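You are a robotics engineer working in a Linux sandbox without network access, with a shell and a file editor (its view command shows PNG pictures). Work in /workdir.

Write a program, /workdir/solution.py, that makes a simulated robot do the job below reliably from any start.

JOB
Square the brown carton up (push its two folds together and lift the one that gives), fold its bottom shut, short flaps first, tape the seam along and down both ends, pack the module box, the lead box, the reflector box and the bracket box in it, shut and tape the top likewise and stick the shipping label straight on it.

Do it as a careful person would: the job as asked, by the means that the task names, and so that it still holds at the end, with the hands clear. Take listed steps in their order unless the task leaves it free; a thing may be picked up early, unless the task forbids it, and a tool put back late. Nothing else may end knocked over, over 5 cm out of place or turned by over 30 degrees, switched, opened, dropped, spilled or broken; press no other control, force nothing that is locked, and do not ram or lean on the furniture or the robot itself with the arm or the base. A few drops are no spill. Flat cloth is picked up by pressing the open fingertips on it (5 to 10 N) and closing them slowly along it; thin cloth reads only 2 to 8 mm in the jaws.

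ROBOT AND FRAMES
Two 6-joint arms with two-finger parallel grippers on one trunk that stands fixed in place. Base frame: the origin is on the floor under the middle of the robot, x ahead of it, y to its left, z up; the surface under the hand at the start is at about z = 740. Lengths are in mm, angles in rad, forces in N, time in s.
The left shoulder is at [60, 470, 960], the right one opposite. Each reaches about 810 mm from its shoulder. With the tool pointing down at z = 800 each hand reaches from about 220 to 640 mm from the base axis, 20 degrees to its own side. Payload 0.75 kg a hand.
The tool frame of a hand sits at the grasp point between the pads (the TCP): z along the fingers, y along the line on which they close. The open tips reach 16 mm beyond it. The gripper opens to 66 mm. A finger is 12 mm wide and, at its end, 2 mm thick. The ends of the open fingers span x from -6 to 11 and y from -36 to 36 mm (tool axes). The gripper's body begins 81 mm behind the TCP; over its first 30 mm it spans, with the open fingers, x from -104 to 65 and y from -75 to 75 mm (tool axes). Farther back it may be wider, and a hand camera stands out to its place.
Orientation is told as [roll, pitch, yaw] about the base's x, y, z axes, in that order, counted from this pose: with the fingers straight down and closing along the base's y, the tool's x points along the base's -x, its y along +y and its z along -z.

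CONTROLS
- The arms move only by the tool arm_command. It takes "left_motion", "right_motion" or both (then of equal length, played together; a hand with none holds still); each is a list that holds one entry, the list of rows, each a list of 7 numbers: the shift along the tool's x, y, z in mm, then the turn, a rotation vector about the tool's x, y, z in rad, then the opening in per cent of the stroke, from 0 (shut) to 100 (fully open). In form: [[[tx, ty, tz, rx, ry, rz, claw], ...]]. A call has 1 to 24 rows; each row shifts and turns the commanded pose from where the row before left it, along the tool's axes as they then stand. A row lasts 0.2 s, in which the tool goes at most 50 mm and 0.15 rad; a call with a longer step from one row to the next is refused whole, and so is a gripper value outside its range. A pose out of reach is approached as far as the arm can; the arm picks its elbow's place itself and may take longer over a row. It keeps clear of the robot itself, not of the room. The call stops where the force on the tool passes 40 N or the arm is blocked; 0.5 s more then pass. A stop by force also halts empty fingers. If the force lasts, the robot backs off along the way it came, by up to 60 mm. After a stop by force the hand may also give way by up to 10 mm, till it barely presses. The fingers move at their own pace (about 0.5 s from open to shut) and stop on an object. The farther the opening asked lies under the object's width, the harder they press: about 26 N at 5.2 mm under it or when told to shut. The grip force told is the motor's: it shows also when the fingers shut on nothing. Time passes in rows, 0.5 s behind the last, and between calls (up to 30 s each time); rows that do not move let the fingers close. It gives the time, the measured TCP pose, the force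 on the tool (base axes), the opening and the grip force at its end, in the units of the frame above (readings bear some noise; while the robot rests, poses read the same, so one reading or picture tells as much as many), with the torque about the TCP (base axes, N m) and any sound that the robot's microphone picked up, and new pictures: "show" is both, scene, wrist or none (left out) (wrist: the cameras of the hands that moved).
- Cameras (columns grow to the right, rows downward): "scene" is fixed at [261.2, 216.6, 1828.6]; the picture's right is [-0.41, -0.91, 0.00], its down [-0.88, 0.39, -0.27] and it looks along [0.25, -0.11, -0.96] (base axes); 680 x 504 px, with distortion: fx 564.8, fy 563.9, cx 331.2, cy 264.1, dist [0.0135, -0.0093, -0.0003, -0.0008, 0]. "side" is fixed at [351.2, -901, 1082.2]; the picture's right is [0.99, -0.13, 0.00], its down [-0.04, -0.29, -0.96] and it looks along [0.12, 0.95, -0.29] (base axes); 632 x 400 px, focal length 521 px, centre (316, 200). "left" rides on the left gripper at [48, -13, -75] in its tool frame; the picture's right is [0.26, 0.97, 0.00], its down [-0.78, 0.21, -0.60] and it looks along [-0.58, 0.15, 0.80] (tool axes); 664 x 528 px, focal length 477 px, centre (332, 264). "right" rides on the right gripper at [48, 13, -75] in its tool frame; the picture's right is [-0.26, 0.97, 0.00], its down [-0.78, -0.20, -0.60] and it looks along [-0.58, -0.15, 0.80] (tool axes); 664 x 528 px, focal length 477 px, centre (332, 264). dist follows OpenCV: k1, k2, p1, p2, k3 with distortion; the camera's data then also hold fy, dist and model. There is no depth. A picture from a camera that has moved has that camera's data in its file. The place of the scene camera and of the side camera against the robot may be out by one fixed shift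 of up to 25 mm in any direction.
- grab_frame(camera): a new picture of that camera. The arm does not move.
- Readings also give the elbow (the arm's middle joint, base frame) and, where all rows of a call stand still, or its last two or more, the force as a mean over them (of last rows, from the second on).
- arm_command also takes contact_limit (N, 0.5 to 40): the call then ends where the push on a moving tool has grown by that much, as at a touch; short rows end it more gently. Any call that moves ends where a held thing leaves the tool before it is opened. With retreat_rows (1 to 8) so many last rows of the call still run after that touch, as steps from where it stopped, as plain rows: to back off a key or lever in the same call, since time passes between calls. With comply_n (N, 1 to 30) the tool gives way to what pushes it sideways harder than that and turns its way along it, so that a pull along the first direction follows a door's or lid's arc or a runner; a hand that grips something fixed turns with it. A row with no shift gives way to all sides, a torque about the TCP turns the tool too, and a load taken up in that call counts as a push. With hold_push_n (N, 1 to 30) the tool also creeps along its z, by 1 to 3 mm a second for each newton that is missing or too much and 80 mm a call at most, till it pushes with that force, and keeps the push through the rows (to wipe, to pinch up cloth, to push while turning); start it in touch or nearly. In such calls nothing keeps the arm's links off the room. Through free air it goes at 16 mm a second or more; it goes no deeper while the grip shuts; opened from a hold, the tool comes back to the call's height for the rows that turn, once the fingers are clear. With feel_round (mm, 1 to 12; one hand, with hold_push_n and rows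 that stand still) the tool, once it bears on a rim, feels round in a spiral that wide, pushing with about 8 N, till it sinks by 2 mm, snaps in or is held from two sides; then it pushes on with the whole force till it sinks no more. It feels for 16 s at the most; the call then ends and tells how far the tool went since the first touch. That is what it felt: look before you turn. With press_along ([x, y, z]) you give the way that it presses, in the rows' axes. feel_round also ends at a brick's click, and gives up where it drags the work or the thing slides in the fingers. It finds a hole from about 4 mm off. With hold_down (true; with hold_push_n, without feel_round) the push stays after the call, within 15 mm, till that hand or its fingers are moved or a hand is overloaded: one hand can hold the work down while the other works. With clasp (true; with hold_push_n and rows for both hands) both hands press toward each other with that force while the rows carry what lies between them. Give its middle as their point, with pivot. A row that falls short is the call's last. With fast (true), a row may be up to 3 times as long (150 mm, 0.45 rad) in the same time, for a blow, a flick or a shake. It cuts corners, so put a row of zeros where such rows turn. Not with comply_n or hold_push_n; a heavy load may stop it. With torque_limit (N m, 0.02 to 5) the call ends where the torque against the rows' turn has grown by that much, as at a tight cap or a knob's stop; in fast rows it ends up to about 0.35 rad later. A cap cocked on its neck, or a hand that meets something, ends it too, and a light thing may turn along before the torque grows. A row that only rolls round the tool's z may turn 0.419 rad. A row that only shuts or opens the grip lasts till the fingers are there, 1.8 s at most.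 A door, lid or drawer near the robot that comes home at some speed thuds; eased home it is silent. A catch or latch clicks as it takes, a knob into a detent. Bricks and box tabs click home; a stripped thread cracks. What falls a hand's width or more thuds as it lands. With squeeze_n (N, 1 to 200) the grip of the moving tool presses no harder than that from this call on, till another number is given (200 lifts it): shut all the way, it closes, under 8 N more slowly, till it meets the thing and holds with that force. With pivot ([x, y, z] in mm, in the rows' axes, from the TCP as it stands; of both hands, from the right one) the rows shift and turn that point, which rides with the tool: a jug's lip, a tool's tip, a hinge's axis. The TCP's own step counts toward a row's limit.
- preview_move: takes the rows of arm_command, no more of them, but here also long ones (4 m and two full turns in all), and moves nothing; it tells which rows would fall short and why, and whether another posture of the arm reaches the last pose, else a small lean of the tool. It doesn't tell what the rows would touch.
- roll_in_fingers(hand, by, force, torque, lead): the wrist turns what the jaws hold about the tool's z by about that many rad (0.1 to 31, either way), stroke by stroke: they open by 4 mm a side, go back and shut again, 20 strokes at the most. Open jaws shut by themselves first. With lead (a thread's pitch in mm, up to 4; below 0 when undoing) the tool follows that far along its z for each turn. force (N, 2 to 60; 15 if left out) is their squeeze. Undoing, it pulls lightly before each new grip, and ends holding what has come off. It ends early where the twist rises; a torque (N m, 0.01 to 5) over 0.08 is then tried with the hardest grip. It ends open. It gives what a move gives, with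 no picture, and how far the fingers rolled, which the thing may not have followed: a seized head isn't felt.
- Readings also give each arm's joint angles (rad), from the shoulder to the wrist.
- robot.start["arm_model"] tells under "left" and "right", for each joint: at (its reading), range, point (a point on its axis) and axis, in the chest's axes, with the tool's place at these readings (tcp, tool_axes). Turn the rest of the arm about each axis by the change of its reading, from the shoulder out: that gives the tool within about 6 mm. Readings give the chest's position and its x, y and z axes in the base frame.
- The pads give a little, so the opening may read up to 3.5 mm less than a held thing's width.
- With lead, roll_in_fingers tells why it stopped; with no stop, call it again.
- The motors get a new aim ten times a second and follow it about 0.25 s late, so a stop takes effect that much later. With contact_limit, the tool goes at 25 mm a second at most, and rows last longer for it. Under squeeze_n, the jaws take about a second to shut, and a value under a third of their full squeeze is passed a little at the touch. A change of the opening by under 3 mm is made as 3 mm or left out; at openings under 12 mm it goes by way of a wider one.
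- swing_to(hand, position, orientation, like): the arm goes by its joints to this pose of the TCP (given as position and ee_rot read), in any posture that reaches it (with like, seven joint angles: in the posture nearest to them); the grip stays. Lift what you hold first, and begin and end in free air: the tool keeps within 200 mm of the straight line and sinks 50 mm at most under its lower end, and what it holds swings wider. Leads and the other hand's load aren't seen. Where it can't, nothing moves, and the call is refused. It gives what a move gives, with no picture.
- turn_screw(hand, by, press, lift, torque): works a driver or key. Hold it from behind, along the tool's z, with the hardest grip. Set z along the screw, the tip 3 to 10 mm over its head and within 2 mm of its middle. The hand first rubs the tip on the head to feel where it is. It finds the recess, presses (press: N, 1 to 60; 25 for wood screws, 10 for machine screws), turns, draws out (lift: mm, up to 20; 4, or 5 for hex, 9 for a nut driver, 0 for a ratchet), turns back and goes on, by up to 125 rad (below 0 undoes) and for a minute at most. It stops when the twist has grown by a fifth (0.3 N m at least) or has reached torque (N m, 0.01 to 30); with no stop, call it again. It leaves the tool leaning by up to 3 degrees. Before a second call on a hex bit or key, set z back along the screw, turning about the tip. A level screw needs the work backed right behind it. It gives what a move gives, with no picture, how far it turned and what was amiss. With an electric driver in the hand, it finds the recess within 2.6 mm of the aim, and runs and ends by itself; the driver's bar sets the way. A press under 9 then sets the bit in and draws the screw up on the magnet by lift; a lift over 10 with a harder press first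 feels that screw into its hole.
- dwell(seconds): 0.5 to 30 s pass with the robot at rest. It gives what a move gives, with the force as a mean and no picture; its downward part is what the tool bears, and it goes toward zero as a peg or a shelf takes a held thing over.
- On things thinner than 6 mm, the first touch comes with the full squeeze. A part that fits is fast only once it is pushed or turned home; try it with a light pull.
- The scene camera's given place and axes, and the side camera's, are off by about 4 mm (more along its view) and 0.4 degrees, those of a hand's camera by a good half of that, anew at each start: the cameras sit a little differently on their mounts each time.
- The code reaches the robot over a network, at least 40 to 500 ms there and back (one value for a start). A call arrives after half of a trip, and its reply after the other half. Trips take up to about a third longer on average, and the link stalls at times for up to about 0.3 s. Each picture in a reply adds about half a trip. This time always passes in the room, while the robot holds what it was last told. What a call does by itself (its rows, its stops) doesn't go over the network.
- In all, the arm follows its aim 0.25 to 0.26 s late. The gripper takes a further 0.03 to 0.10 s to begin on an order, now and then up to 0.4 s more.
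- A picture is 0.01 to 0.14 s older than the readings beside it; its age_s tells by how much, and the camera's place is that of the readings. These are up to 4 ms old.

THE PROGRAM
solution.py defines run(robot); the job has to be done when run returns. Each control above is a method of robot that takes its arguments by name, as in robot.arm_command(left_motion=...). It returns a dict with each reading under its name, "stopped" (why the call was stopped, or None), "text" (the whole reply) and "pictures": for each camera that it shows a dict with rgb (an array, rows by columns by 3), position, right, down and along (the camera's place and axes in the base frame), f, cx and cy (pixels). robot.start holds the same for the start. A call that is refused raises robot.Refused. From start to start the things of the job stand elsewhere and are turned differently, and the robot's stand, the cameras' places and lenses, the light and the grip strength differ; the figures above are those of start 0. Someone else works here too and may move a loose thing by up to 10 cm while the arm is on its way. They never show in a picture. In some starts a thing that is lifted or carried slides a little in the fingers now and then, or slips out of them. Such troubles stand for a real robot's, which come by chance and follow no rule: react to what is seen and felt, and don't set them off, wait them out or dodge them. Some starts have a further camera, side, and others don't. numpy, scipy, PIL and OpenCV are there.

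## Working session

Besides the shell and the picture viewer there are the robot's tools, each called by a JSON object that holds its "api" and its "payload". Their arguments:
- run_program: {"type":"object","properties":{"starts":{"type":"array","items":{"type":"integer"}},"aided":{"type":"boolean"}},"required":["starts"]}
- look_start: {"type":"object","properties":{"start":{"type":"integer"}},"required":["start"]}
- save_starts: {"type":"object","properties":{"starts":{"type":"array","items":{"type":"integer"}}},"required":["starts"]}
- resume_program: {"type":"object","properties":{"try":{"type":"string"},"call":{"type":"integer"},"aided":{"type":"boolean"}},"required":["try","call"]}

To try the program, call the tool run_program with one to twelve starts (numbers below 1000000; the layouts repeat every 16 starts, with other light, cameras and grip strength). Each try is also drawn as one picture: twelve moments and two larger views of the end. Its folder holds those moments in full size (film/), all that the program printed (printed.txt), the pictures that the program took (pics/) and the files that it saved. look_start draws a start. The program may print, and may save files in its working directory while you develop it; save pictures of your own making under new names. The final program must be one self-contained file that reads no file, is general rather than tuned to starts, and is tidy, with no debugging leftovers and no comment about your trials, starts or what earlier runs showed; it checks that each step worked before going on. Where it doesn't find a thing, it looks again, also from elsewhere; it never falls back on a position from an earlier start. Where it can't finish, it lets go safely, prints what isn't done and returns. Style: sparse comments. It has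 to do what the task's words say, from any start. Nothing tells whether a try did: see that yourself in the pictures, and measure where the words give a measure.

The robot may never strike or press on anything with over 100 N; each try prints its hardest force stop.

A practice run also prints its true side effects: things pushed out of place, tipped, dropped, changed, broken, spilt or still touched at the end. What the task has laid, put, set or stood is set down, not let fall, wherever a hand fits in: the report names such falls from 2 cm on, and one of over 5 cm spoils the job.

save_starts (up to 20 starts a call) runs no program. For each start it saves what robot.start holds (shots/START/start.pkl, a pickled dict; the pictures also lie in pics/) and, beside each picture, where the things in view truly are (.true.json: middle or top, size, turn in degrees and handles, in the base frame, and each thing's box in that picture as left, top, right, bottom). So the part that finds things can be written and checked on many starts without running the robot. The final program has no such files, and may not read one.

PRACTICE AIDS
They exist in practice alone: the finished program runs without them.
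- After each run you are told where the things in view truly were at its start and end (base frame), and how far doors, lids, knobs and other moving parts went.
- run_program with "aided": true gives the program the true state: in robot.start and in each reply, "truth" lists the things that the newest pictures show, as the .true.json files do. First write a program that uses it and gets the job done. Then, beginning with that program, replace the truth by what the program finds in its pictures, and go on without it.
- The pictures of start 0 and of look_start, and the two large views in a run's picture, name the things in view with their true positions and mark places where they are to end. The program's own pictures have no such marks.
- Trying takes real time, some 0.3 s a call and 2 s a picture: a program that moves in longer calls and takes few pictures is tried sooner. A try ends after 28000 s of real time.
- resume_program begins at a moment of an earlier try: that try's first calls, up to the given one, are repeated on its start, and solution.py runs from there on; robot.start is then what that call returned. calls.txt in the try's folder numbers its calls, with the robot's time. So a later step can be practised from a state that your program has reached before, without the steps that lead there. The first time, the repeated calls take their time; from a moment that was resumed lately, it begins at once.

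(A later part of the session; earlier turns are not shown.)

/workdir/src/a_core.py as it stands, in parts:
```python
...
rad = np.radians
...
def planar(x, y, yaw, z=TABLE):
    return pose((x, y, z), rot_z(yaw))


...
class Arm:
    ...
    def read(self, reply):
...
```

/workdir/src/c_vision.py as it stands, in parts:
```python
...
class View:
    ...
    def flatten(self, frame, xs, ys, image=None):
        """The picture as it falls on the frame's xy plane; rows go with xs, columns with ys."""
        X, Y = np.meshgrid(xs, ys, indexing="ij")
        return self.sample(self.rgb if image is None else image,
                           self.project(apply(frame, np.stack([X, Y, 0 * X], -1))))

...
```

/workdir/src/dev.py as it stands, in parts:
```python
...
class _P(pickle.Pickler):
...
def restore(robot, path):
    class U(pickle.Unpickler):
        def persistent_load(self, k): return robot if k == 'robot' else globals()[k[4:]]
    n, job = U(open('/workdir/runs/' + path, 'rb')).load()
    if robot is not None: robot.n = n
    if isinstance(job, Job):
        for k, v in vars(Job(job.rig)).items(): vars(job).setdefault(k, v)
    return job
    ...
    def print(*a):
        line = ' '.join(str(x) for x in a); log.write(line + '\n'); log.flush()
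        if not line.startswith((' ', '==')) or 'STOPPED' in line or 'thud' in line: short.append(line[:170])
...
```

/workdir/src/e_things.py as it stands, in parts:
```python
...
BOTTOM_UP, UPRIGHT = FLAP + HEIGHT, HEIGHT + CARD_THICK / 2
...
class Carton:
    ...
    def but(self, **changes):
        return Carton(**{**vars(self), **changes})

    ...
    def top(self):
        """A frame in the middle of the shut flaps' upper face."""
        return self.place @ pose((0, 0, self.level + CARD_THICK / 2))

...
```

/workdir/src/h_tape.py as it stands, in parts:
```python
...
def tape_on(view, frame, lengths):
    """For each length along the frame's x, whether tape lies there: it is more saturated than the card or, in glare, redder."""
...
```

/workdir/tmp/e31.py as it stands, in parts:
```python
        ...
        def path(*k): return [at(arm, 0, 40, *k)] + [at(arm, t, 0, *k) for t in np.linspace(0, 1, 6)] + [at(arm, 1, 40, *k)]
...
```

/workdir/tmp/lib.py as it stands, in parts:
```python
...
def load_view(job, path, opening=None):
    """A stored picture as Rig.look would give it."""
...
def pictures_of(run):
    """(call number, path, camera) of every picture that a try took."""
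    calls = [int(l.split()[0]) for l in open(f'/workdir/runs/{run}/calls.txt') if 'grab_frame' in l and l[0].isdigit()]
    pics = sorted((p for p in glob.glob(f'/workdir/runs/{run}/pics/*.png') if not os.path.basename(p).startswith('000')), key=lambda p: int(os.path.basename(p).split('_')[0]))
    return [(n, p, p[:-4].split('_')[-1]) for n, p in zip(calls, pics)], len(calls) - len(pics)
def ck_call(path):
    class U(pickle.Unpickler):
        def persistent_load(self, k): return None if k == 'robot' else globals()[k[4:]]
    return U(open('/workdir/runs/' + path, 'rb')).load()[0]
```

View /workdir/tmp/m.png

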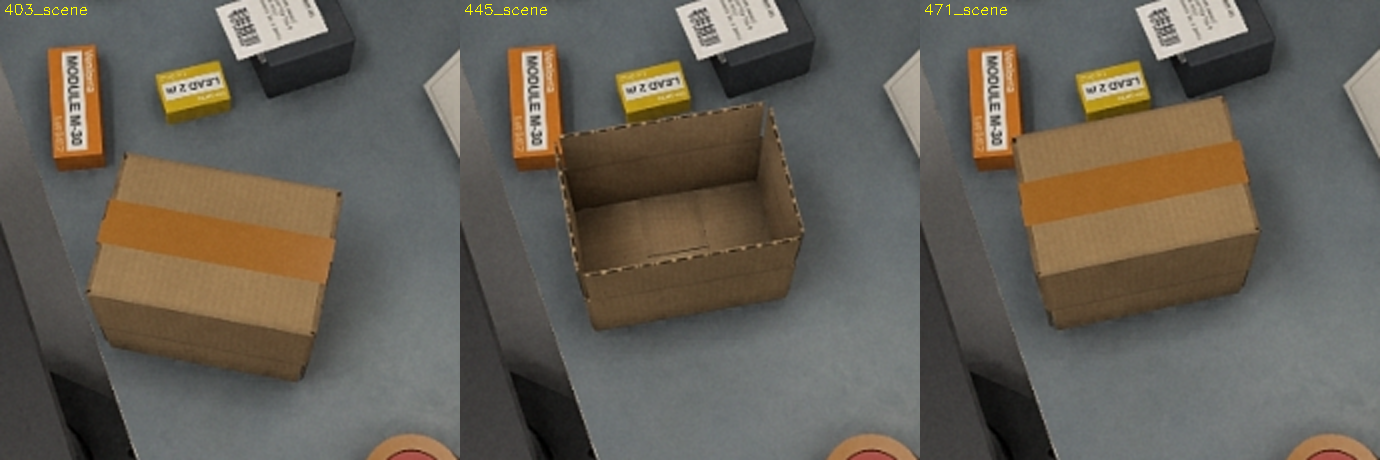

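```bash
cd /workdir; cat > tmp/t6.py <<'E'
exec(open('tmp/lib.py').read())
def stats(job, view, top):
    red, green, blue = view.rgb.transpose(2, 0, 1); L=np.arange(-102.0, 103, 3); out=[]
    for image in ((red - blue) / (red + 1), (red - green) / np.maximum(red - blue, 1), red):
        strip, beside = (np.median(view.flatten(top, L, ys, image), axis=1) for ys in (np.arange(-9.0, 10, 2), np.r_[-58:-43:2.0, 44:59:2.0]))
        out.append(np.percentile(strip/np.median(beside), (5, 50, 95)))
    return ' '.join('/'.join('%.2f'%v for v in o) for o in out) + ' taped %.2f'%tape_on(view, top, L).mean()
for r in sorted(glob.glob('runs/118_start*')+glob.glob('runs/120_start*')+glob.glob('runs/126_start*')):
    r=r[5:]; P,_=pictures_of(r); row=r
    for ck in ('ck_07_tape_seam','ck_08_turn_over'):
        p=f'{r}/{ck}.pkl'
        if not os.path.exists('runs/'+p): continue
        job=restore(None,p); n=ck_call(p)
        pic=[q for k,q,c in P if k<=n and c=='scene'][-1]
        row+=' | '+stats(job, load_view(job,pic), job.carton.but(level=BOTTOM_UP).top())
    print(row)
job=restore(None,'126_start109/ck_failed.pkl')
for pic,pl in (('445',(400,43,-8)),('497',(396,51,-6))):
    print(pic, stats(job, load_view(job,f'126_start109/pics/{pic}_scene.png'), job.carton.but(place=planar(pl[0],pl[1],rad(pl[2]))).top()))
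E
python3 tmp/t6.py
```

```text
118_start84 | 1.55/1.69/1.74 1.09/1.10/1.13 1.05/1.05/1.06 taped 1.00 | 0.94/1.00/1.04 0.96/1.00/1.02 1.00/1.28/1.49 taped 0.00
118_start85 | 1.28/1.61/1.74 1.04/1.08/1.14 1.05/1.07/1.12 taped 1.00 | 0.93/0.98/1.06 0.96/0.99/1.02 0.79/1.17/1.28 taped 0.00
118_start86 | 0.80/1.01/1.46 1.15/1.22/1.29 1.09/1.20/1.28 taped 1.00 | 0.84/0.88/0.94 0.92/0.96/1.01 0.74/1.21/1.43 taped 0.00
118_start87 | 1.74/1.78/1.81 1.09/1.10/1.11 1.04/1.05/1.06 taped 1.00 | 0.84/0.88/0.99 0.94/0.98/1.00 0.68/0.99/1.23 taped 0.00
118_start88 | 1.43/1.67/1.71 1.05/1.07/1.13 1.05/1.06/1.09 taped 1.00 | 0.89/0.94/1.00 0.91/0.97/1.02 0.83/1.30/1.54 taped 0.00
118_start89 | 1.14/1.47/1.71 1.05/1.09/1.17 1.08/1.09/1.13 taped 1.00 | 0.97/1.01/1.05 0.97/1.00/1.03 0.86/1.22/1.38 taped 0.00
118_start90 | 1.26/1.69/1.79 1.11/1.13/1.20 1.04/1.05/1.13 taped 1.00 | 0.95/0.99/1.08 0.95/0.99/1.04 0.79/1.13/1.34 taped 0.01
118_start91 | 1.39/1.64/1.74 1.12/1.14/1.17 1.06/1.06/1.09 taped 1.00 | 0.95/0.99/1.08 0.98/1.00/1.02 0.91/1.29/1.43 taped 0.00
118_start92 | 1.74/1.77/1.78 1.07/1.09/1.10 1.04/1.05/1.06 taped 1.00 | 0.83/0.87/0.93 0.94/0.97/1.01 0.85/1.17/1.42 taped 0.00
118_start93 | 1.73/1.75/1.78 1.08/1.09/1.10 1.04/1.05/1.06 taped 1.00 | 0.87/0.90/1.00 0.94/0.97/1.00 0.68/0.97/1.39 taped 0.00
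118_start94 | 1.02/1.44/1.68 1.06/1.12/1.24 1.06/1.10/1.16 taped 1.00 | 0.94/0.99/1.12 0.96/0.99/1.01 0.88/1.31/1.65 taped 0.00
118_start95 | 1.08/1.47/1.68 1.04/1.08/1.12 1.06/1.08/1.16 taped 1.00 | 0.94/0.98/1.07 0.94/0.98/1.05 0.83/1.26/1.41 taped 0.00
120_start100 | 1.74/1.78/1.81 1.01/1.03/1.04 1.03/1.05/1.07 taped 1.00 | 0.83/0.88/0.97 0.96/0.99/1.04 0.81/1.16/1.38 taped 0.00
120_start101 | 1.40/1.66/1.75 1.05/1.07/1.12 1.05/1.06/1.10 taped 1.00 | 0.90/0.99/1.10 0.90/0.98/1.03 0.87/1.28/1.47 taped 0.00
120_start102 | 1.16/1.61/1.82 1.09/1.13/1.19 1.05/1.08/1.17 taped 1.00 | 0.94/0.99/1.07 0.96/0.99/1.03 0.60/0.99/1.19 taped 0.00
120_start103
120_start104 | 1.67/1.81/1.83 1.06/1.07/1.09 1.04/1.05/1.06 taped 1.00 | 0.94/0.99/1.13 0.97/1.00/1.04 0.67/0.98/1.13 taped 0.00
120_start105 | 1.28/1.60/1.74 1.05/1.08/1.16 1.05/1.07/1.13 taped 1.00 | 0.95/1.00/1.04 0.96/0.99/1.02 0.96/1.31/1.52 taped 0.00
120_start106 | 1.49/1.64/1.67 1.07/1.08/1.11 1.05/1.06/1.07 taped 1.00 | 0.94/0.99/1.09 0.98/1.00/1.04 0.92/1.35/1.57 taped 0.00
120_start107 | 1.39/1.64/1.72 1.09/1.11/1.15 1.04/1.06/1.11 taped 1.00 | 0.82/0.86/0.90 0.95/0.97/1.00 0.85/1.22/1.43 taped 0.00
120_start96 | 1.49/1.67/1.72 1.04/1.05/1.08 1.04/1.06/1.10 taped 1.00 | 0.92/0.97/1.07 0.92/0.97/1.02 0.92/1.30/1.62 taped 0.00
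120_start97 | 1.60/1.70/1.72 1.08/1.09/1.11 1.05/1.06/1.07 taped 1.00 | 0.96/1.00/1.14 0.98/1.00/1.03 0.94/1.30/1.52 taped 0.00
120_start98 | 1.76/1.78/1.81 1.09/1.10/1.11 1.03/1.04/1.06 taped 1.00 | 0.86/0.91/0.97 0.89/0.97/1.03 0.66/0.98/1.41 taped 0.03
120_start99
126_start108 | 1.68/1.73/1.77 1.09/1.11/1.13 1.04/1.05/1.06 taped 1.00 | 0.94/1.00/1.10 0.95/1.01/1.05 0.92/1.29/1.46 taped 0.00
126_start109 | 1.60/1.82/1.85 1.08/1.09/1.13 1.03/1.05/1.07 taped 1.00
126_start110 | 1.59/1.70/1.74 1.07/1.08/1.09 1.05/1.06/1.06 taped 1.00 | 0.95/1.00/1.10 0.97/1.01/1.05 0.94/1.33/1.60 taped 0.00
126_start111 | 1.42/1.65/1.72 1.03/1.05/1.09 1.05/1.06/1.09 taped 1.00 | 0.82/0.87/0.92 0.92/0.97/1.03 0.92/1.23/1.52 taped 0.00
126_start112 | 1.32/1.58/1.71 1.07/1.10/1.18 1.04/1.07/1.11 taped 1.00 | 0.91/0.96/1.03 0.93/0.98/1.01 0.87/1.27/1.58 taped 0.00
126_start113 | 1.59/1.72/1.74 1.10/1.12/1.15 1.03/1.06/1.10 taped 1.00 | 0.93/0.99/1.09 0.95/1.00/1.05 0.89/1.30/1.53 taped 0.01
126_start115 | 1.19/1.60/1.72 1.01/1.04/1.06 1.05/1.05/1.06 taped 0.97 | 0.94/0.99/1.04 0.92/0.97/1.03 0.89/1.27/1.48 taped 0.00
126_start117 | 1.56/1.70/1.78 1.10/1.12/1.14 1.05/1.06/1.09 taped 1.00 | 0.85/0.89/0.95 0.94/0.98/1.01 0.64/1.11/1.28 taped 0.00
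126_start118 | 1.38/1.65/1.71 1.08/1.09/1.13 1.05/1.07/1.11 taped 1.00 | 0.96/1.01/1.12 0.97/1.02/1.04 0.91/1.30/1.54 taped 0.00
126_start122 | 1.20/1.65/1.78 1.10/1.14/1.21 1.04/1.05/1.14 taped 1.00 | 0.96/1.00/1.08 0.97/0.99/1.03 0.78/1.09/1.25 taped 0.00
126_start135 | 1.18/1.47/1.66 1.06/1.12/1.20 1.06/1.08/1.13 taped 1.00 | 0.97/1.00/1.13 0.97/1.00/1.03 0.79/1.28/1.47 taped 0.04
126_start136 | 1.79/1.82/1.84 1.08/1.09/1.09 1.03/1.04/1.05 taped 1.00 | 0.94/0.98/1.13 0.97/1.00/1.02 0.53/0.92/1.02 taped 0.01
445 0.94/1.23/1.43 0.95/1.01/1.07 0.37/0.60/0.80 taped 0.90
497 0.97/1.24/1.42 0.96/1.01/1.06 0.39/0.61/0.83 taped 0.90
```

```bash
cd /workdir; sed -n '/ck_12/,$p' runs/126_start136/log.txt | cut -c1-260; grep -n "reflector" runs/126_start136/log.txt | sed 's/.*\(reflector box \[[^]]*\]\).*/\1/' | head; cat src/i_pack.py
```

```text
== ck_12_pack: call 584 t 1335 cpu 94
  survey [585] [394.  30.] az -14 103 th 90 short 0 long -53 | true [([377.0, -46.0, 792.0], 165.0, 90)]
pack: the reflector box was moved
    misses left [-0.3  0.3  0.2] F [-7.7, 2.6, 1.0] w 65.9 right [-1.1  0.3  5.1] F [1.4, -0.3, -0.6] w 34.4
  survey [592] [394.  30.] az -14 103 th 90 short 0 long -53 | true [([377.0, -46.0, 792.0], 165.0, 90)]
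pack: the fingers have not met the reflector box
    misses left [-2.   1.  -2.3] F [-2.0, 0.4, 1.4] w 65.5 right [-1.2  0.6  5.5] F [1.3, -1.1, 1.0] w 34.4
  survey [606] [394.  30.] az -14 103 th 90 short 0 long -53 | true [([377.0, -46.0, 792.0], 165.0, 90)] reflector box [464.7 361.7 -26.8]
pack: the fingers have not met the reflector box
    misses left [-1.3  0.2 -2.2] F [2.0, -0.4, 2.7] w 65.9 right [-1.2  0.7  5.7] F [0.1, -1.2, 0.0] w 34.4
  survey [620] [394.  30.] az -14 103 th 90 short 0 long -53 | true [([377.0, -46.0, 792.0], 165.0, 90)] reflector box [464.7 361.7 -26.8]
pack: the fingers have not met the reflector box
    misses left [-1.5  1.2 -2.3] F [1.5, -0.7, 2.3] w 65.5 right [-1.1  0.8  5.9] F [0.7, -0.4, -0.3] w 34.4
GAVE UP Failed('the fingers have not met the reflector box') ['pack:2895', 'put_in:2876', 'pick:2858', 'take_box:1499']
== ck_failed: call 631 t 1399 cpu 101
end [633] | true [395.  29. 792.] az -15 axis [  0   0 100] th 88 bb=90 bt=-54 lb=90 rb=90
reflector box [483.9 237.8 -49.6]
reflector box [480.4 287.  -47.7]
reflector box [465.5 361.4 -26.8]
104:pack: the reflector box was moved
107:pack: the fingers have not met the reflector box
reflector box [464.7 361.7 -26.8]
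110:pack: the fingers have not met the reflector box
reflector box [464.7 361.7 -26.8]
113:pack: the fingers have not met the reflector box
115:GAVE UP Failed('the fingers have not met the reflector box') ['pack:2895', 'put_in:2876', 'pick:2858', 'take_box:1499']


# ---------------------------------------------------------------- packing

FLOOR = 2 * CARD_THICK + 0.6
INSIDE = (WIDTH - CARD_THICK) / 2
PACKING_AZIMUTHS = (-15, -35, 5)


def packed_solids(job, carton):
    return [Solid(carton.place @ T, job.sizes[name]) for name, T in job.packed.items()]


def slots_for(job, name):
    """Places in the carton's frame. The module box lies along one wall and the others are stacked across
    beside it, in the middle, where the short flaps do not sweep."""
    size = job.sizes[name]
    if name == "module box":
        return [pose((0, 0, FLOOR + size[2] / 2), rot_z(yaw)) for yaw in (0, np.pi)]
    side = -np.sign(job.packed["module box"][1, 3])
    below = FLOOR + sum(job.sizes[other][2] for other in job.packed if other != "module box")
    y = INSIDE - size[0] / 2 + 2.5 if below == FLOOR else 30
    return [pose((0, side * y, below + size[2] / 2), rot_z(yaw)) for yaw in (np.pi / 2, -np.pi / 2)]


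def plan_put(job, carton, arm, name, hold):
    """The way down into the carton. Beside the module box, a box slides down the wall."""
    size, options = job.sizes[name], []
    for slot in slots_for(job, name):
        y, z = slot[1:3, 3]
        over = max(12, FLOOR + 48 + size[2] / 2 - z)
        for gap in (0, 6, 12):
            way = [(0, -y / 2, 125 + size[2] / 2 - z), (0, -y / 4, over + 15), (0, -y / 4, over), (0, 0, over), (0, 0, gap)]
            poses = [carton.place @ shifted(slot, d) @ hold for d in way]
            options.append((gap / 10, poses, (poses, slot)))
    points = np.vstack([BODY, finger_points(min(STROKE, width_in(size, hold) + 7))])
    return rate(arm, options, points, carton.panels() + packed_solids(job, carton) + job.solids(name), 8)


def plan_shove(job, carton, arm):
    """The fingertips' way to push the module box against the wall on this arm's side."""
    side, size = arm.side * np.sign(carton.place[1, 1]), job.sizes["module box"]
    first, last = job.packed["module box"][1, 3] - side * size[1] / 2, side * (INSIDE - size[1] + 1)
    options, z = [], FLOOR + size[2] - 12
    for begin in (-14, -20, -26, -32):
        for end in (0, 8, -8):
            for roll in (0, 180):
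                start = first - side * (11 - begin / 4)
                spots = [(start, 135, begin), (start, z, begin), (last, z, end), (last - 10 * side, z, end), (start, 135, begin)]
                poses = [carton.place @ touch(vec(0, y, up), -side * EY, stance(90 * side, tilt, roll)) for y, up, tilt in spots]
                options.append((abs(end) / 30 - (begin + 14) / 40, poses, (poses, side)))
    return rate(arm, options, SHUT_HAND, carton.panels() + job.solids(), 8)


def shove_module(job):
    rig = job.rig
    job.survey(free=("long",), wanted=["lead box"])
    arm = rig.left if job.places["lead box"][1, 3] > 0 else rig.right
    arrange(job, lambda carton: plan_shove(job, carton, arm)[0] / 2, PACKING_AZIMUTHS, 35 * arm.side)
    _, (poses, side), posture = plan_shove(job, job.carton, arm)
    job.go(arm, posture, 0)
    job.glance()
    rig.move(arm, poses[1], step=12)
    rig.move(arm, *poses[2:4], step=4)
    rig.move(arm, poses[4], step=12)
    job.packed["module box"][1, 3] = side * (INSIDE - job.sizes["module box"][1] / 2)


def plan_pick(job, carton, name, grasps):
    def plan(grasp):
        arm, hold, _ = grasp
        check(room(reaching(job.places[name] @ hold), OPEN_HAND, carton.panels()) > 12, f"the carton is in the way of the {name}")
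        cost = plan_put(job, carton, arm, name, hold)[0]
        return cost, (cost, grasp)

    return cheapest(plan, grasps)


def plan_draw(job, carton, arm, name):
    """The fingertips' way to hook over the far edge of a box and draw it closer."""
    box, size, solids = job.places[name], job.sizes[name], job.solids(name) + [carton.bulk()]
    toward, options = azimuth_of(box[:3, 3] - arm.shoulder), []
    for axis, half in ((sign * box[:3, k], size[k] / 2) for k in (0, 1) for sign in (1, -1)):
        off = wrap(azimuth_of(axis) - toward, 360)
        barred = room([shifted(box, -d * axis) for d in (25, 50, 80)], Solid(pose(), size).points(), solids) < 3
        for tilt, turn, aside, roll in product((42, 32, 52), (0, 12, -12, 25, -25, 45, -45), (0, 14), (0, 180)):
            if max(abs(off), abs(off - turn)) < 70:
                spot = box[:3, 3] + size[2] / 2 * EZ + axis * (half + 7 + 9 * np.tan(rad(tilt))) + np.copysign(aside, off) * np.cross(EZ, axis)
                poses = [tip_at(spot + d, stance(toward + turn, tilt, roll))
                         for d in (30 * EZ, -10 * EZ, -10 * EZ - 90 * axis, 40 * EZ - 85 * axis)]
                options.append((abs(off) / 60 + tilt / 60 + abs(turn) / 90 + aside / 50 + 3 * barred, poses, poses))
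    return rate(arm, options, SHUT_HAND, solids + [TOP], 12)


def draw_near(job, name):
    arm = job.rig.left if job.places[name][1, 3] > 0 else job.rig.right
    arrange(job, lambda carton: plan_draw(job, carton, arm, name)[0] / 2, PACKING_AZIMUTHS, -70 * arm.side)
    _, poses, posture = plan_draw(job, job.carton, arm, name)
    job.go(arm, posture, 0)
    job.glance()
    job.rig.move(arm, *poses[1:], step=6)
    job.survey(free=("long",), wanted=[name])


def easiest(grasps, name):
    check(grasps, f"no hand can take the {name}")
    return min(cost for cost, _ in grasps), grasps


def fetch(job, name):
    """Takes a box that lies where the carton has to stand and sets it down at the side."""
    arrange(job, lambda carton: easiest(grasps_for(job, name, job.solids(name) + [carton.bulk()]), name)[0] / 2,
            PACKING_AZIMUTHS, -np.copysign(70, job.places[name][1, 3]))
    plan_aside(job, name, [job.carton.bulk()])[1]()
    job.survey(free=("long",), wanted=[name])


def pick(job, name):
    def plan(job):
        return easiest(grasps_for(job, name, job.solids(name)), name)

    def prepare():
        _, grasps = with_room(job, plan, 1.5, name)
        arrange(job, lambda carton: plan_pick(job, carton, name, grasps)[0] / 2, PACKING_AZIMUTHS, 35 * grasps[0][1][0].side)

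    for _ in range(3):
        if not grasps_for(job, name, job.solids("tape gun", *BOXES)):
            draw_near(job, name)
    try:
        prepare()
    except Failed:
        fetch(job, name)
        prepare()
    _, grasp = plan_pick(job, job.carton, name, plan(job)[1])
    take_box(job, name, *grasp)
    return grasp[0]


def seen_inside(job, name):
    """Whether the box shows in the carton's mouth, to the scene camera or else to a hand's."""
    def shows(view):
        mouth = view.shade([Solid(job.carton.top(), (LENGTH - 10, WIDTH - 10, 1))])
        top = view.shade([Solid(job.carton.place @ job.packed[name] @ pose(job.sizes[name] * EZ / 2), job.sizes[name] * (1, 1, 0))])
        return (view.tinted(*TINTS[name]) & mouth & grown(top, int(np.sqrt(top.sum())))).sum() > 0.15 * top.sum()

    job.park()
    return shows(job.rig.look()) or shows(job.peek(job.rig.left, job.carton.top()[:3, 3], [(-45, 0), (-45, 12)], 230))


def put_in(job, name):
    rig = job.rig
    job.survey(free=("long",), wanted=[name])
    arm = pick(job, name)
    hold = job.held[arm][1]
    _, (poses, slot), posture = plan_put(job, job.carton, arm, name, hold)
    job.go(arm, posture)
    job.check_grip(arm)
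    job.glance()
    rig.settle(arm)
    rig.move(arm, poses[1], step=12)
    rig.move(arm, *poses[2:], step=5)
    check(arm.miss()[2] < 12, f"the {name} does not go down into the carton")
    job.let_go(arm)
    rig.grip(arm, width_in(job.sizes[name], hold) + 7)
    job.packed[name] = slot
    rig.move(arm, shifted(poses[-1], 22 * EZ), step=5)
    rig.move(arm, poses[0], step=14)


def pack(job, name):
    if name not in job.packed:
        put_in(job, name)
    if not seen_inside(job, name):
        del job.packed[name]
        raise Failed(f"the {name} is not to be seen in the carton")
    job.loose.remove(name)
```

```bash
cd /workdir && ls src && wc -l src/*.py && ls runs | tail -15 && grep -n "def tape_on" -A40 src/h_tape.py && grep -n "def seam_taped" -A30 src/h_tape.py && grep -n "def tape_holds" -A40 src/h_tape.py
```

```text
a_core.py
b_room.py
c_vision.py
d_calib.py
dev.py
e_things.py
e_zhandle.py
f_square.py
g_flaps.py
g_zgun.py
h_tape.py
i_pack.py
j_label.py
k_run.py
   379 src/a_core.py
   280 src/b_room.py
   204 src/c_vision.py
   177 src/d_calib.py
   121 src/dev.py
   392 src/e_things.py
   182 src/e_zhandle.py
   360 src/f_square.py
   256 src/g_flaps.py
   143 src/g_zgun.py
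   350 src/h_tape.py
   176 src/i_pack.py
   143 src/j_label.py
    68 src/k_run.py
  3231 total
125_start104
125_start119
125_start120
126_start108
126_start109
126_start110
126_start111
126_start112
126_start113
126_start115
126_start117
126_start118
126_start122
126_start135
126_start136
297:def tape_on(view, frame, lengths):
298-    """For each length along the frame's x, whether tape lies there: it is more saturated than the card or, in glare, redder."""
299-    found, (red, green, blue) = [], view.rgb.transpose(2, 0, 1)
300-    for image, times in (((red - blue) / (red + 1), 1.16), ((red - green) / np.maximum(red - blue, 1), 1.08)):
301-        strip, beside = (np.median(view.flatten(frame, lengths, ys, image), axis=1)
302-                         for ys in (np.arange(-9.0, 10, 2), np.r_[-58:-43:2.0, 44:59:2.0]))
303-        found.append(strip > times * np.median(beside))
304-    return np.any(found, axis=0)
305-
306-
307-def seam_taped(job):
308-    """The share of the upper seam that has tape on it."""
309-    return tape_on(job.rig.look(), job.carton.top(), np.arange(-102.0, 103, 3)).mean()
310-
311-
312-def tape_holds(job):
313-    """Looks at the seam and at both ends."""
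314-    rig, top = job.rig, job.carton.facing_away().top()
315-    if seam_taped(job) < 0.9:
316-        return False
317-    for arm, end in ((rig.left, top @ pose(R=rot_z(np.pi))), (rig.right, top)):
318-        down = end @ pose((END, 0, 0), rot_y(np.pi / 2))
319-        inward = azimuth_of(-end[:3, 0])
320-        directions = [(inward - turn, tilt) for turn in (40, 20, 55, 0, -25) for tilt in (55, 42, 68)]
321-        if tape_on(job.peek(arm, apply(down, (30, 0, 0)), directions, 230), down, np.arange(8.0, 33, 2)).mean() < 0.9:
322-            return False
323-    return True
324-
325-
326-def apply_tape(job):
327-    recover_gun(job)
328-    if job.carton.long < 41:
329-        fold_long_flaps(job)
330-        job.survey(free=("long",))
331-    try:
332-        taping_cost(job, job.carton, 0)
333-    except Failed:
334-        arrange(job, lambda carton: taping_cost(job, carton), TAPING_AZIMUTHS)
335-    job.carton = job.carton.facing_away()
336-    take_gun(job)
337-    job.strip_laid = lay_tape(job)
307:def seam_taped(job):
308-    """The share of the upper seam that has tape on it."""
309-    return tape_on(job.rig.look(), job.carton.top(), np.arange(-102.0, 103, 3)).mean()
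310-
311-
312-def tape_holds(job):
313-    """Looks at the seam and at both ends."""
314-    rig, top = job.rig, job.carton.facing_away().top()
315-    if seam_taped(job) < 0.9:
316-        return False
317-    for arm, end in ((rig.left, top @ pose(R=rot_z(np.pi))), (rig.right, top)):
318-        down = end @ pose((END, 0, 0), rot_y(np.pi / 2))
319-        inward = azimuth_of(-end[:3, 0])
320-        directions = [(inward - turn, tilt) for turn in (40, 20, 55, 0, -25) for tilt in (55, 42, 68)]
321-        if tape_on(job.peek(arm, apply(down, (30, 0, 0)), directions, 230), down, np.arange(8.0, 33, 2)).mean() < 0.9:
322-            return False
323-    return True
324-
325-
326-def apply_tape(job):
327-    recover_gun(job)
328-    if job.carton.long < 41:
329-        fold_long_flaps(job)
330-        job.survey(free=("long",))
331-    try:
332-        taping_cost(job, job.carton, 0)
333-    except Failed:
334-        arrange(job, lambda carton: taping_cost(job, carton), TAPING_AZIMUTHS)
335-    job.carton = job.carton.facing_away()
336-    take_gun(job)
337-    job.strip_laid = lay_tape(job)
312:def tape_holds(job):
313-    """Looks at the seam and at both ends."""
314-    rig, top = job.rig, job.carton.facing_away().top()
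315-    if seam_taped(job) < 0.9:
316-        return False
317-    for arm, end in ((rig.left, top @ pose(R=rot_z(np.pi))), (rig.right, top)):
318-        down = end @ pose((END, 0, 0), rot_y(np.pi / 2))
319-        inward = azimuth_of(-end[:3, 0])
320-        directions = [(inward - turn, tilt) for turn in (40, 20, 55, 0, -25) for tilt in (55, 42, 68)]
321-        if tape_on(job.peek(arm, apply(down, (30, 0, 0)), directions, 230), down, np.arange(8.0, 33, 2)).mean() < 0.9:
322-            return False
323-    return True
324-
325-
326-def apply_tape(job):
327-    recover_gun(job)
328-    if job.carton.long < 41:
329-        fold_long_flaps(job)
330-        job.survey(free=("long",))
331-    try:
332-        taping_cost(job, job.carton, 0)
333-    except Failed:
334-        arrange(job, lambda carton: taping_cost(job, carton), TAPING_AZIMUTHS)
335-    job.carton = job.carton.facing_away()
336-    take_gun(job)
337-    job.strip_laid = lay_tape(job)
338-    job.put_back(job.rig.right)
339-
340-
341-def tape_seam(job):
342-    if not job.strip_laid:
343-        apply_tape(job)
344-    elif job.gun_dropped:
345-        with suppress(Failed):
346-            recover_gun(job)
347-    survey_seam(job)
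348-    holds, job.strip_laid = job.strip_laid and tape_holds(job), False
349-    check(holds, "the tape does not run along the seam and down both ends")
350-    job.carton.long = 90.0
```

```bash
cd /workdir && cat src/e_zhandle.py
```

```text
# ---------------------------------------------------------------- handling loose things

GUN_HOLD = pose((-39, -18, -3), stance(0, 0, 180))
GUN_OPENING = 46.0
GUN_POINTS = surface(gun_solids(pose()))


def on_edge(gun):
    return abs(gun[2, 2]) < 0.5


def holds_for(size):
    """Tool poses in a box's frame, with the fingers on two sides near its top, and their costs."""
    found = []
    for turn in (0, 90, 180, 270):
        if size[1 - turn // 90 % 2] < STROKE - 5:
            for pitch in (0, 15, -15, 30, -30, 42, -42):
                R = rot_z(rad(turn)) @ rot_y(rad(pitch)) @ DOWN
                found.append((abs(pitch) / 50, tip_at((0, 0, size[2] / 2 - min(15 + abs(pitch) / 10, size[2] - 7)), R)))
    return found


def width_in(size, hold):
    return np.abs(hold[:3, 1]) @ size


def reaching(T):
    return [T @ pose((0, 0, -70)), T, shifted(T, 50 * EZ)]


def grasps_for(job, name, solids):
    """The ways in which a hand can take a box, with their costs."""
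    found = []
    for arm in job.rig.arms:
        for cost, hold in holds_for(job.sizes[name]):
            try:
                cost, _, posture = rate(arm, [(cost, reaching(job.places[name] @ hold), None)], OPEN_HAND, solids + [TOP], 10)
                found.append((cost, (arm, hold, posture)))
            except Failed:
                continue
    return found


def way_down(T):
    return [T, T] + line(T, shifted(T, 50 * EZ), 8), STROKE


def take_box(job, name, arm, hold, posture):
    rig, before = job.rig, job.places[name]
    job.go(arm, posture, STROKE)
    rig.settle(arm)
    if not job.sight(rig.look(arm), name, 0.35):
        job.doubt(name, before)
    check(apart(before, job.places[name])[0] < 15, f"the {name} was moved")
    grasp = min((job.places[name] @ pose(R=rot_z(yaw)) @ hold for yaw in (0, np.pi)), key=lambda T: apart(T, arm.goal())[1])
    rig.move(arm, grasp @ pose((0, 0, -28)), step=12)
    rig.settle(arm, within=1.0)
    if job.still_there(rig.look(arm), name)[0] < 0.7:
        job.doubt(name, job.places[name])
    rig.move(arm, grasp, step=5, contact_limit=20)
    check(arm.miss() @ grasp[:3, 2] > -8, f"a finger has come down on the {name}")
    if abs(rig.grip(arm, 0) - width_in(job.sizes[name], hold) + 1) > 4:
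        rig.grip(arm, STROKE)
        del job.places[name]
        raise Failed(f"the fingers have not met the {name}")
    job.take_up(arm, name, hold)
    job.way_back[arm] = way_down(grasp @ inv(hold))
    rig.move(arm, shifted(grasp, 50 * EZ), step=8)
    job.check_grip(arm)


def pinch_gun(job, grasp, posture):
    rig, arm = job.rig, job.rig.right
    width = 34 if on_edge(job.places["tape gun"]) else 22
    opening = width + GUN_OPENING - 22
    job.go(arm, posture, opening)
    job.glance()
    rig.move(arm, grasp @ pose((0, 0, -35)), step=15)
    rig.settle(arm)
    rig.move(arm, grasp, step=7)
    if abs(rig.grip(arm, 0) - width - 0.5) > 5.5:
        rig.grip(arm, opening)
        rig.move(arm, reaching(grasp)[0])
        raise Failed("the fingers have not met the gun's handle")
    return opening


def gun_head(T):
    """The gun without its handle and with its roll a little short, to be kept clear of by a hand."""
    return [Solid(T @ pose(ROLL), (94, 94, 50), 47), *gun_solids(T)[2:]]


def plan_slide(job, carton, target):
    """The right hand's way to slide the gun over the table to this place."""
    here, solids = job.places["tape gun"], job.solids("tape gun") + [carton.bulk()]
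    check(here[2, :3] @ target[2, :3] > 0.9, "the gun lies another way up")
    check(room(line(here, target, 15), GUN_POINTS, solids) > min(8.0, room([here], GUN_POINTS, solids) - 2), "the gun's way is barred")
    options = []
    for tilt, roll in product((0, 20, -20, 36, -36), (180, 0)):
        grip = GUN_HOLD[:3, 3] - 50 * EX * (tilt < 0 or on_edge(here))
        first, last = (pose(apply(T, grip), stance(np.degrees(heading(T)), tilt, roll)) for T in (here, target))
        way = reaching(first)[:2] + reaching(last)[1::-1]
        options.append((abs(tilt) / 10, way, way))
    return rate(job.rig.right, options, np.vstack([BODY, finger_points(GUN_OPENING)]), solids, 10,
                [gun_head(T) for T in (here, here, target, target)])


def slide_gun(job, target):
    rig, arm = job.rig, job.rig.right
    _, way, posture = plan_slide(job, job.carton, target)
    opening = pinch_gun(job, way[1], posture)
    job.places["tape gun"] = target
    try:
        rig.move(arm, way[2], step=6, turn=0.04)
    finally:
        rig.grip(arm, opening)
    rig.move(arm, way[3], step=12)


def gun_places(job):
    return [job.gun_home] + [planar(x, y, 0, TABLE + GUN_LEVEL) for x in (470, 500, 440) for y in range(-270, -481, -30)]


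def plan_aside(job, name, focus):
    """A place for a loose thing away from the focus, and the work that takes it there."""
    here, points = job.places[name], surface(job.body(name, pose()))
    solids = job.solids(name) + [job.carton.bulk()]
    if name == "tape gun":
        def plan(T):
            return plan_slide(job, job.carton, T)[0], (T, lambda: slide_gun(job, T))

        places = gun_places(job)
    else:
        arm, hold, posture = cheapest(lambda grasp: (0, grasp), grasps_for(job, name, solids))

        def carry(T):
            take_box(job, name, arm, hold, posture)
            job.way_back[arm] = way_down(T)
            job.put_back(arm)

        def plan(T):
            cost, _, there = rate(arm, [(0, reaching(T @ hold), None)], OPEN_HAND, solids + [TOP])
            return cost + 2 * (there[4] * posture[4] < 0), (T, lambda: carry(T))

        places = [planar(x, arm.side * y, heading(here) + rad(turn), here[2, 3]) for x in np.arange(max(300, job.edge + 40), 540, 30)
                  for y in range(280, 601, 40) for turn in (0, 45, -45, 90)]
    candidates = []
    for T in places:
        x, y, _ = apply(T, points).T
        spare = room([T], points, solids)
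        if spare > 20 and x.min() > job.edge - 30 * (name == "tape gun") + 15 and job.span[0] + 20 < y.min() and y.max() < job.span[1] - 20:
            candidates.append((3 * max(0.0, 1 - room([T], points, focus) / 280) + 3 * max(0.0, 1 - spare / 70) ** 2
                               + abs(T[0, 3] - 430) / 250 + apart(here, T)[1] / 4, T))
    return cheapest(plan, candidates)


def with_room(job, plan, easy=np.inf, about=None):
    """Gives plan(job), whose first item is its cost. Where that fails or is not easy, things near the carton,
    or near the thing that it is about, are first put aside."""
    def trial(names):
        places, works = dict(job.places), []
        try:
            for name in names:
                job.places[name], work = plan_aside(job, name, [middle])
                works.append(work)
            found = plan(job)
            return max(found[0] - easy, 0.0), (found, names, works)
        finally:
            job.places = places

    middle = job.body(about, job.places[about])[0] if about else job.carton.bulk()
    near = sorted((name for name in job.loose if name in job.places and name not in ("label", about)),
                  key=lambda name: distances(job.body(name, job.places[name]), middle.points(40)).min())
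    near.sort(key=lambda name: name == "tape gun")
    found, names, works = cheapest(trial, [(0.7 * n, names) for n in range(4) for names in combinations(near, n)])
    for name, work in zip(names, works):
        work()
    if names:
        job.survey(wanted=names)
    return plan(job) if names else found
```

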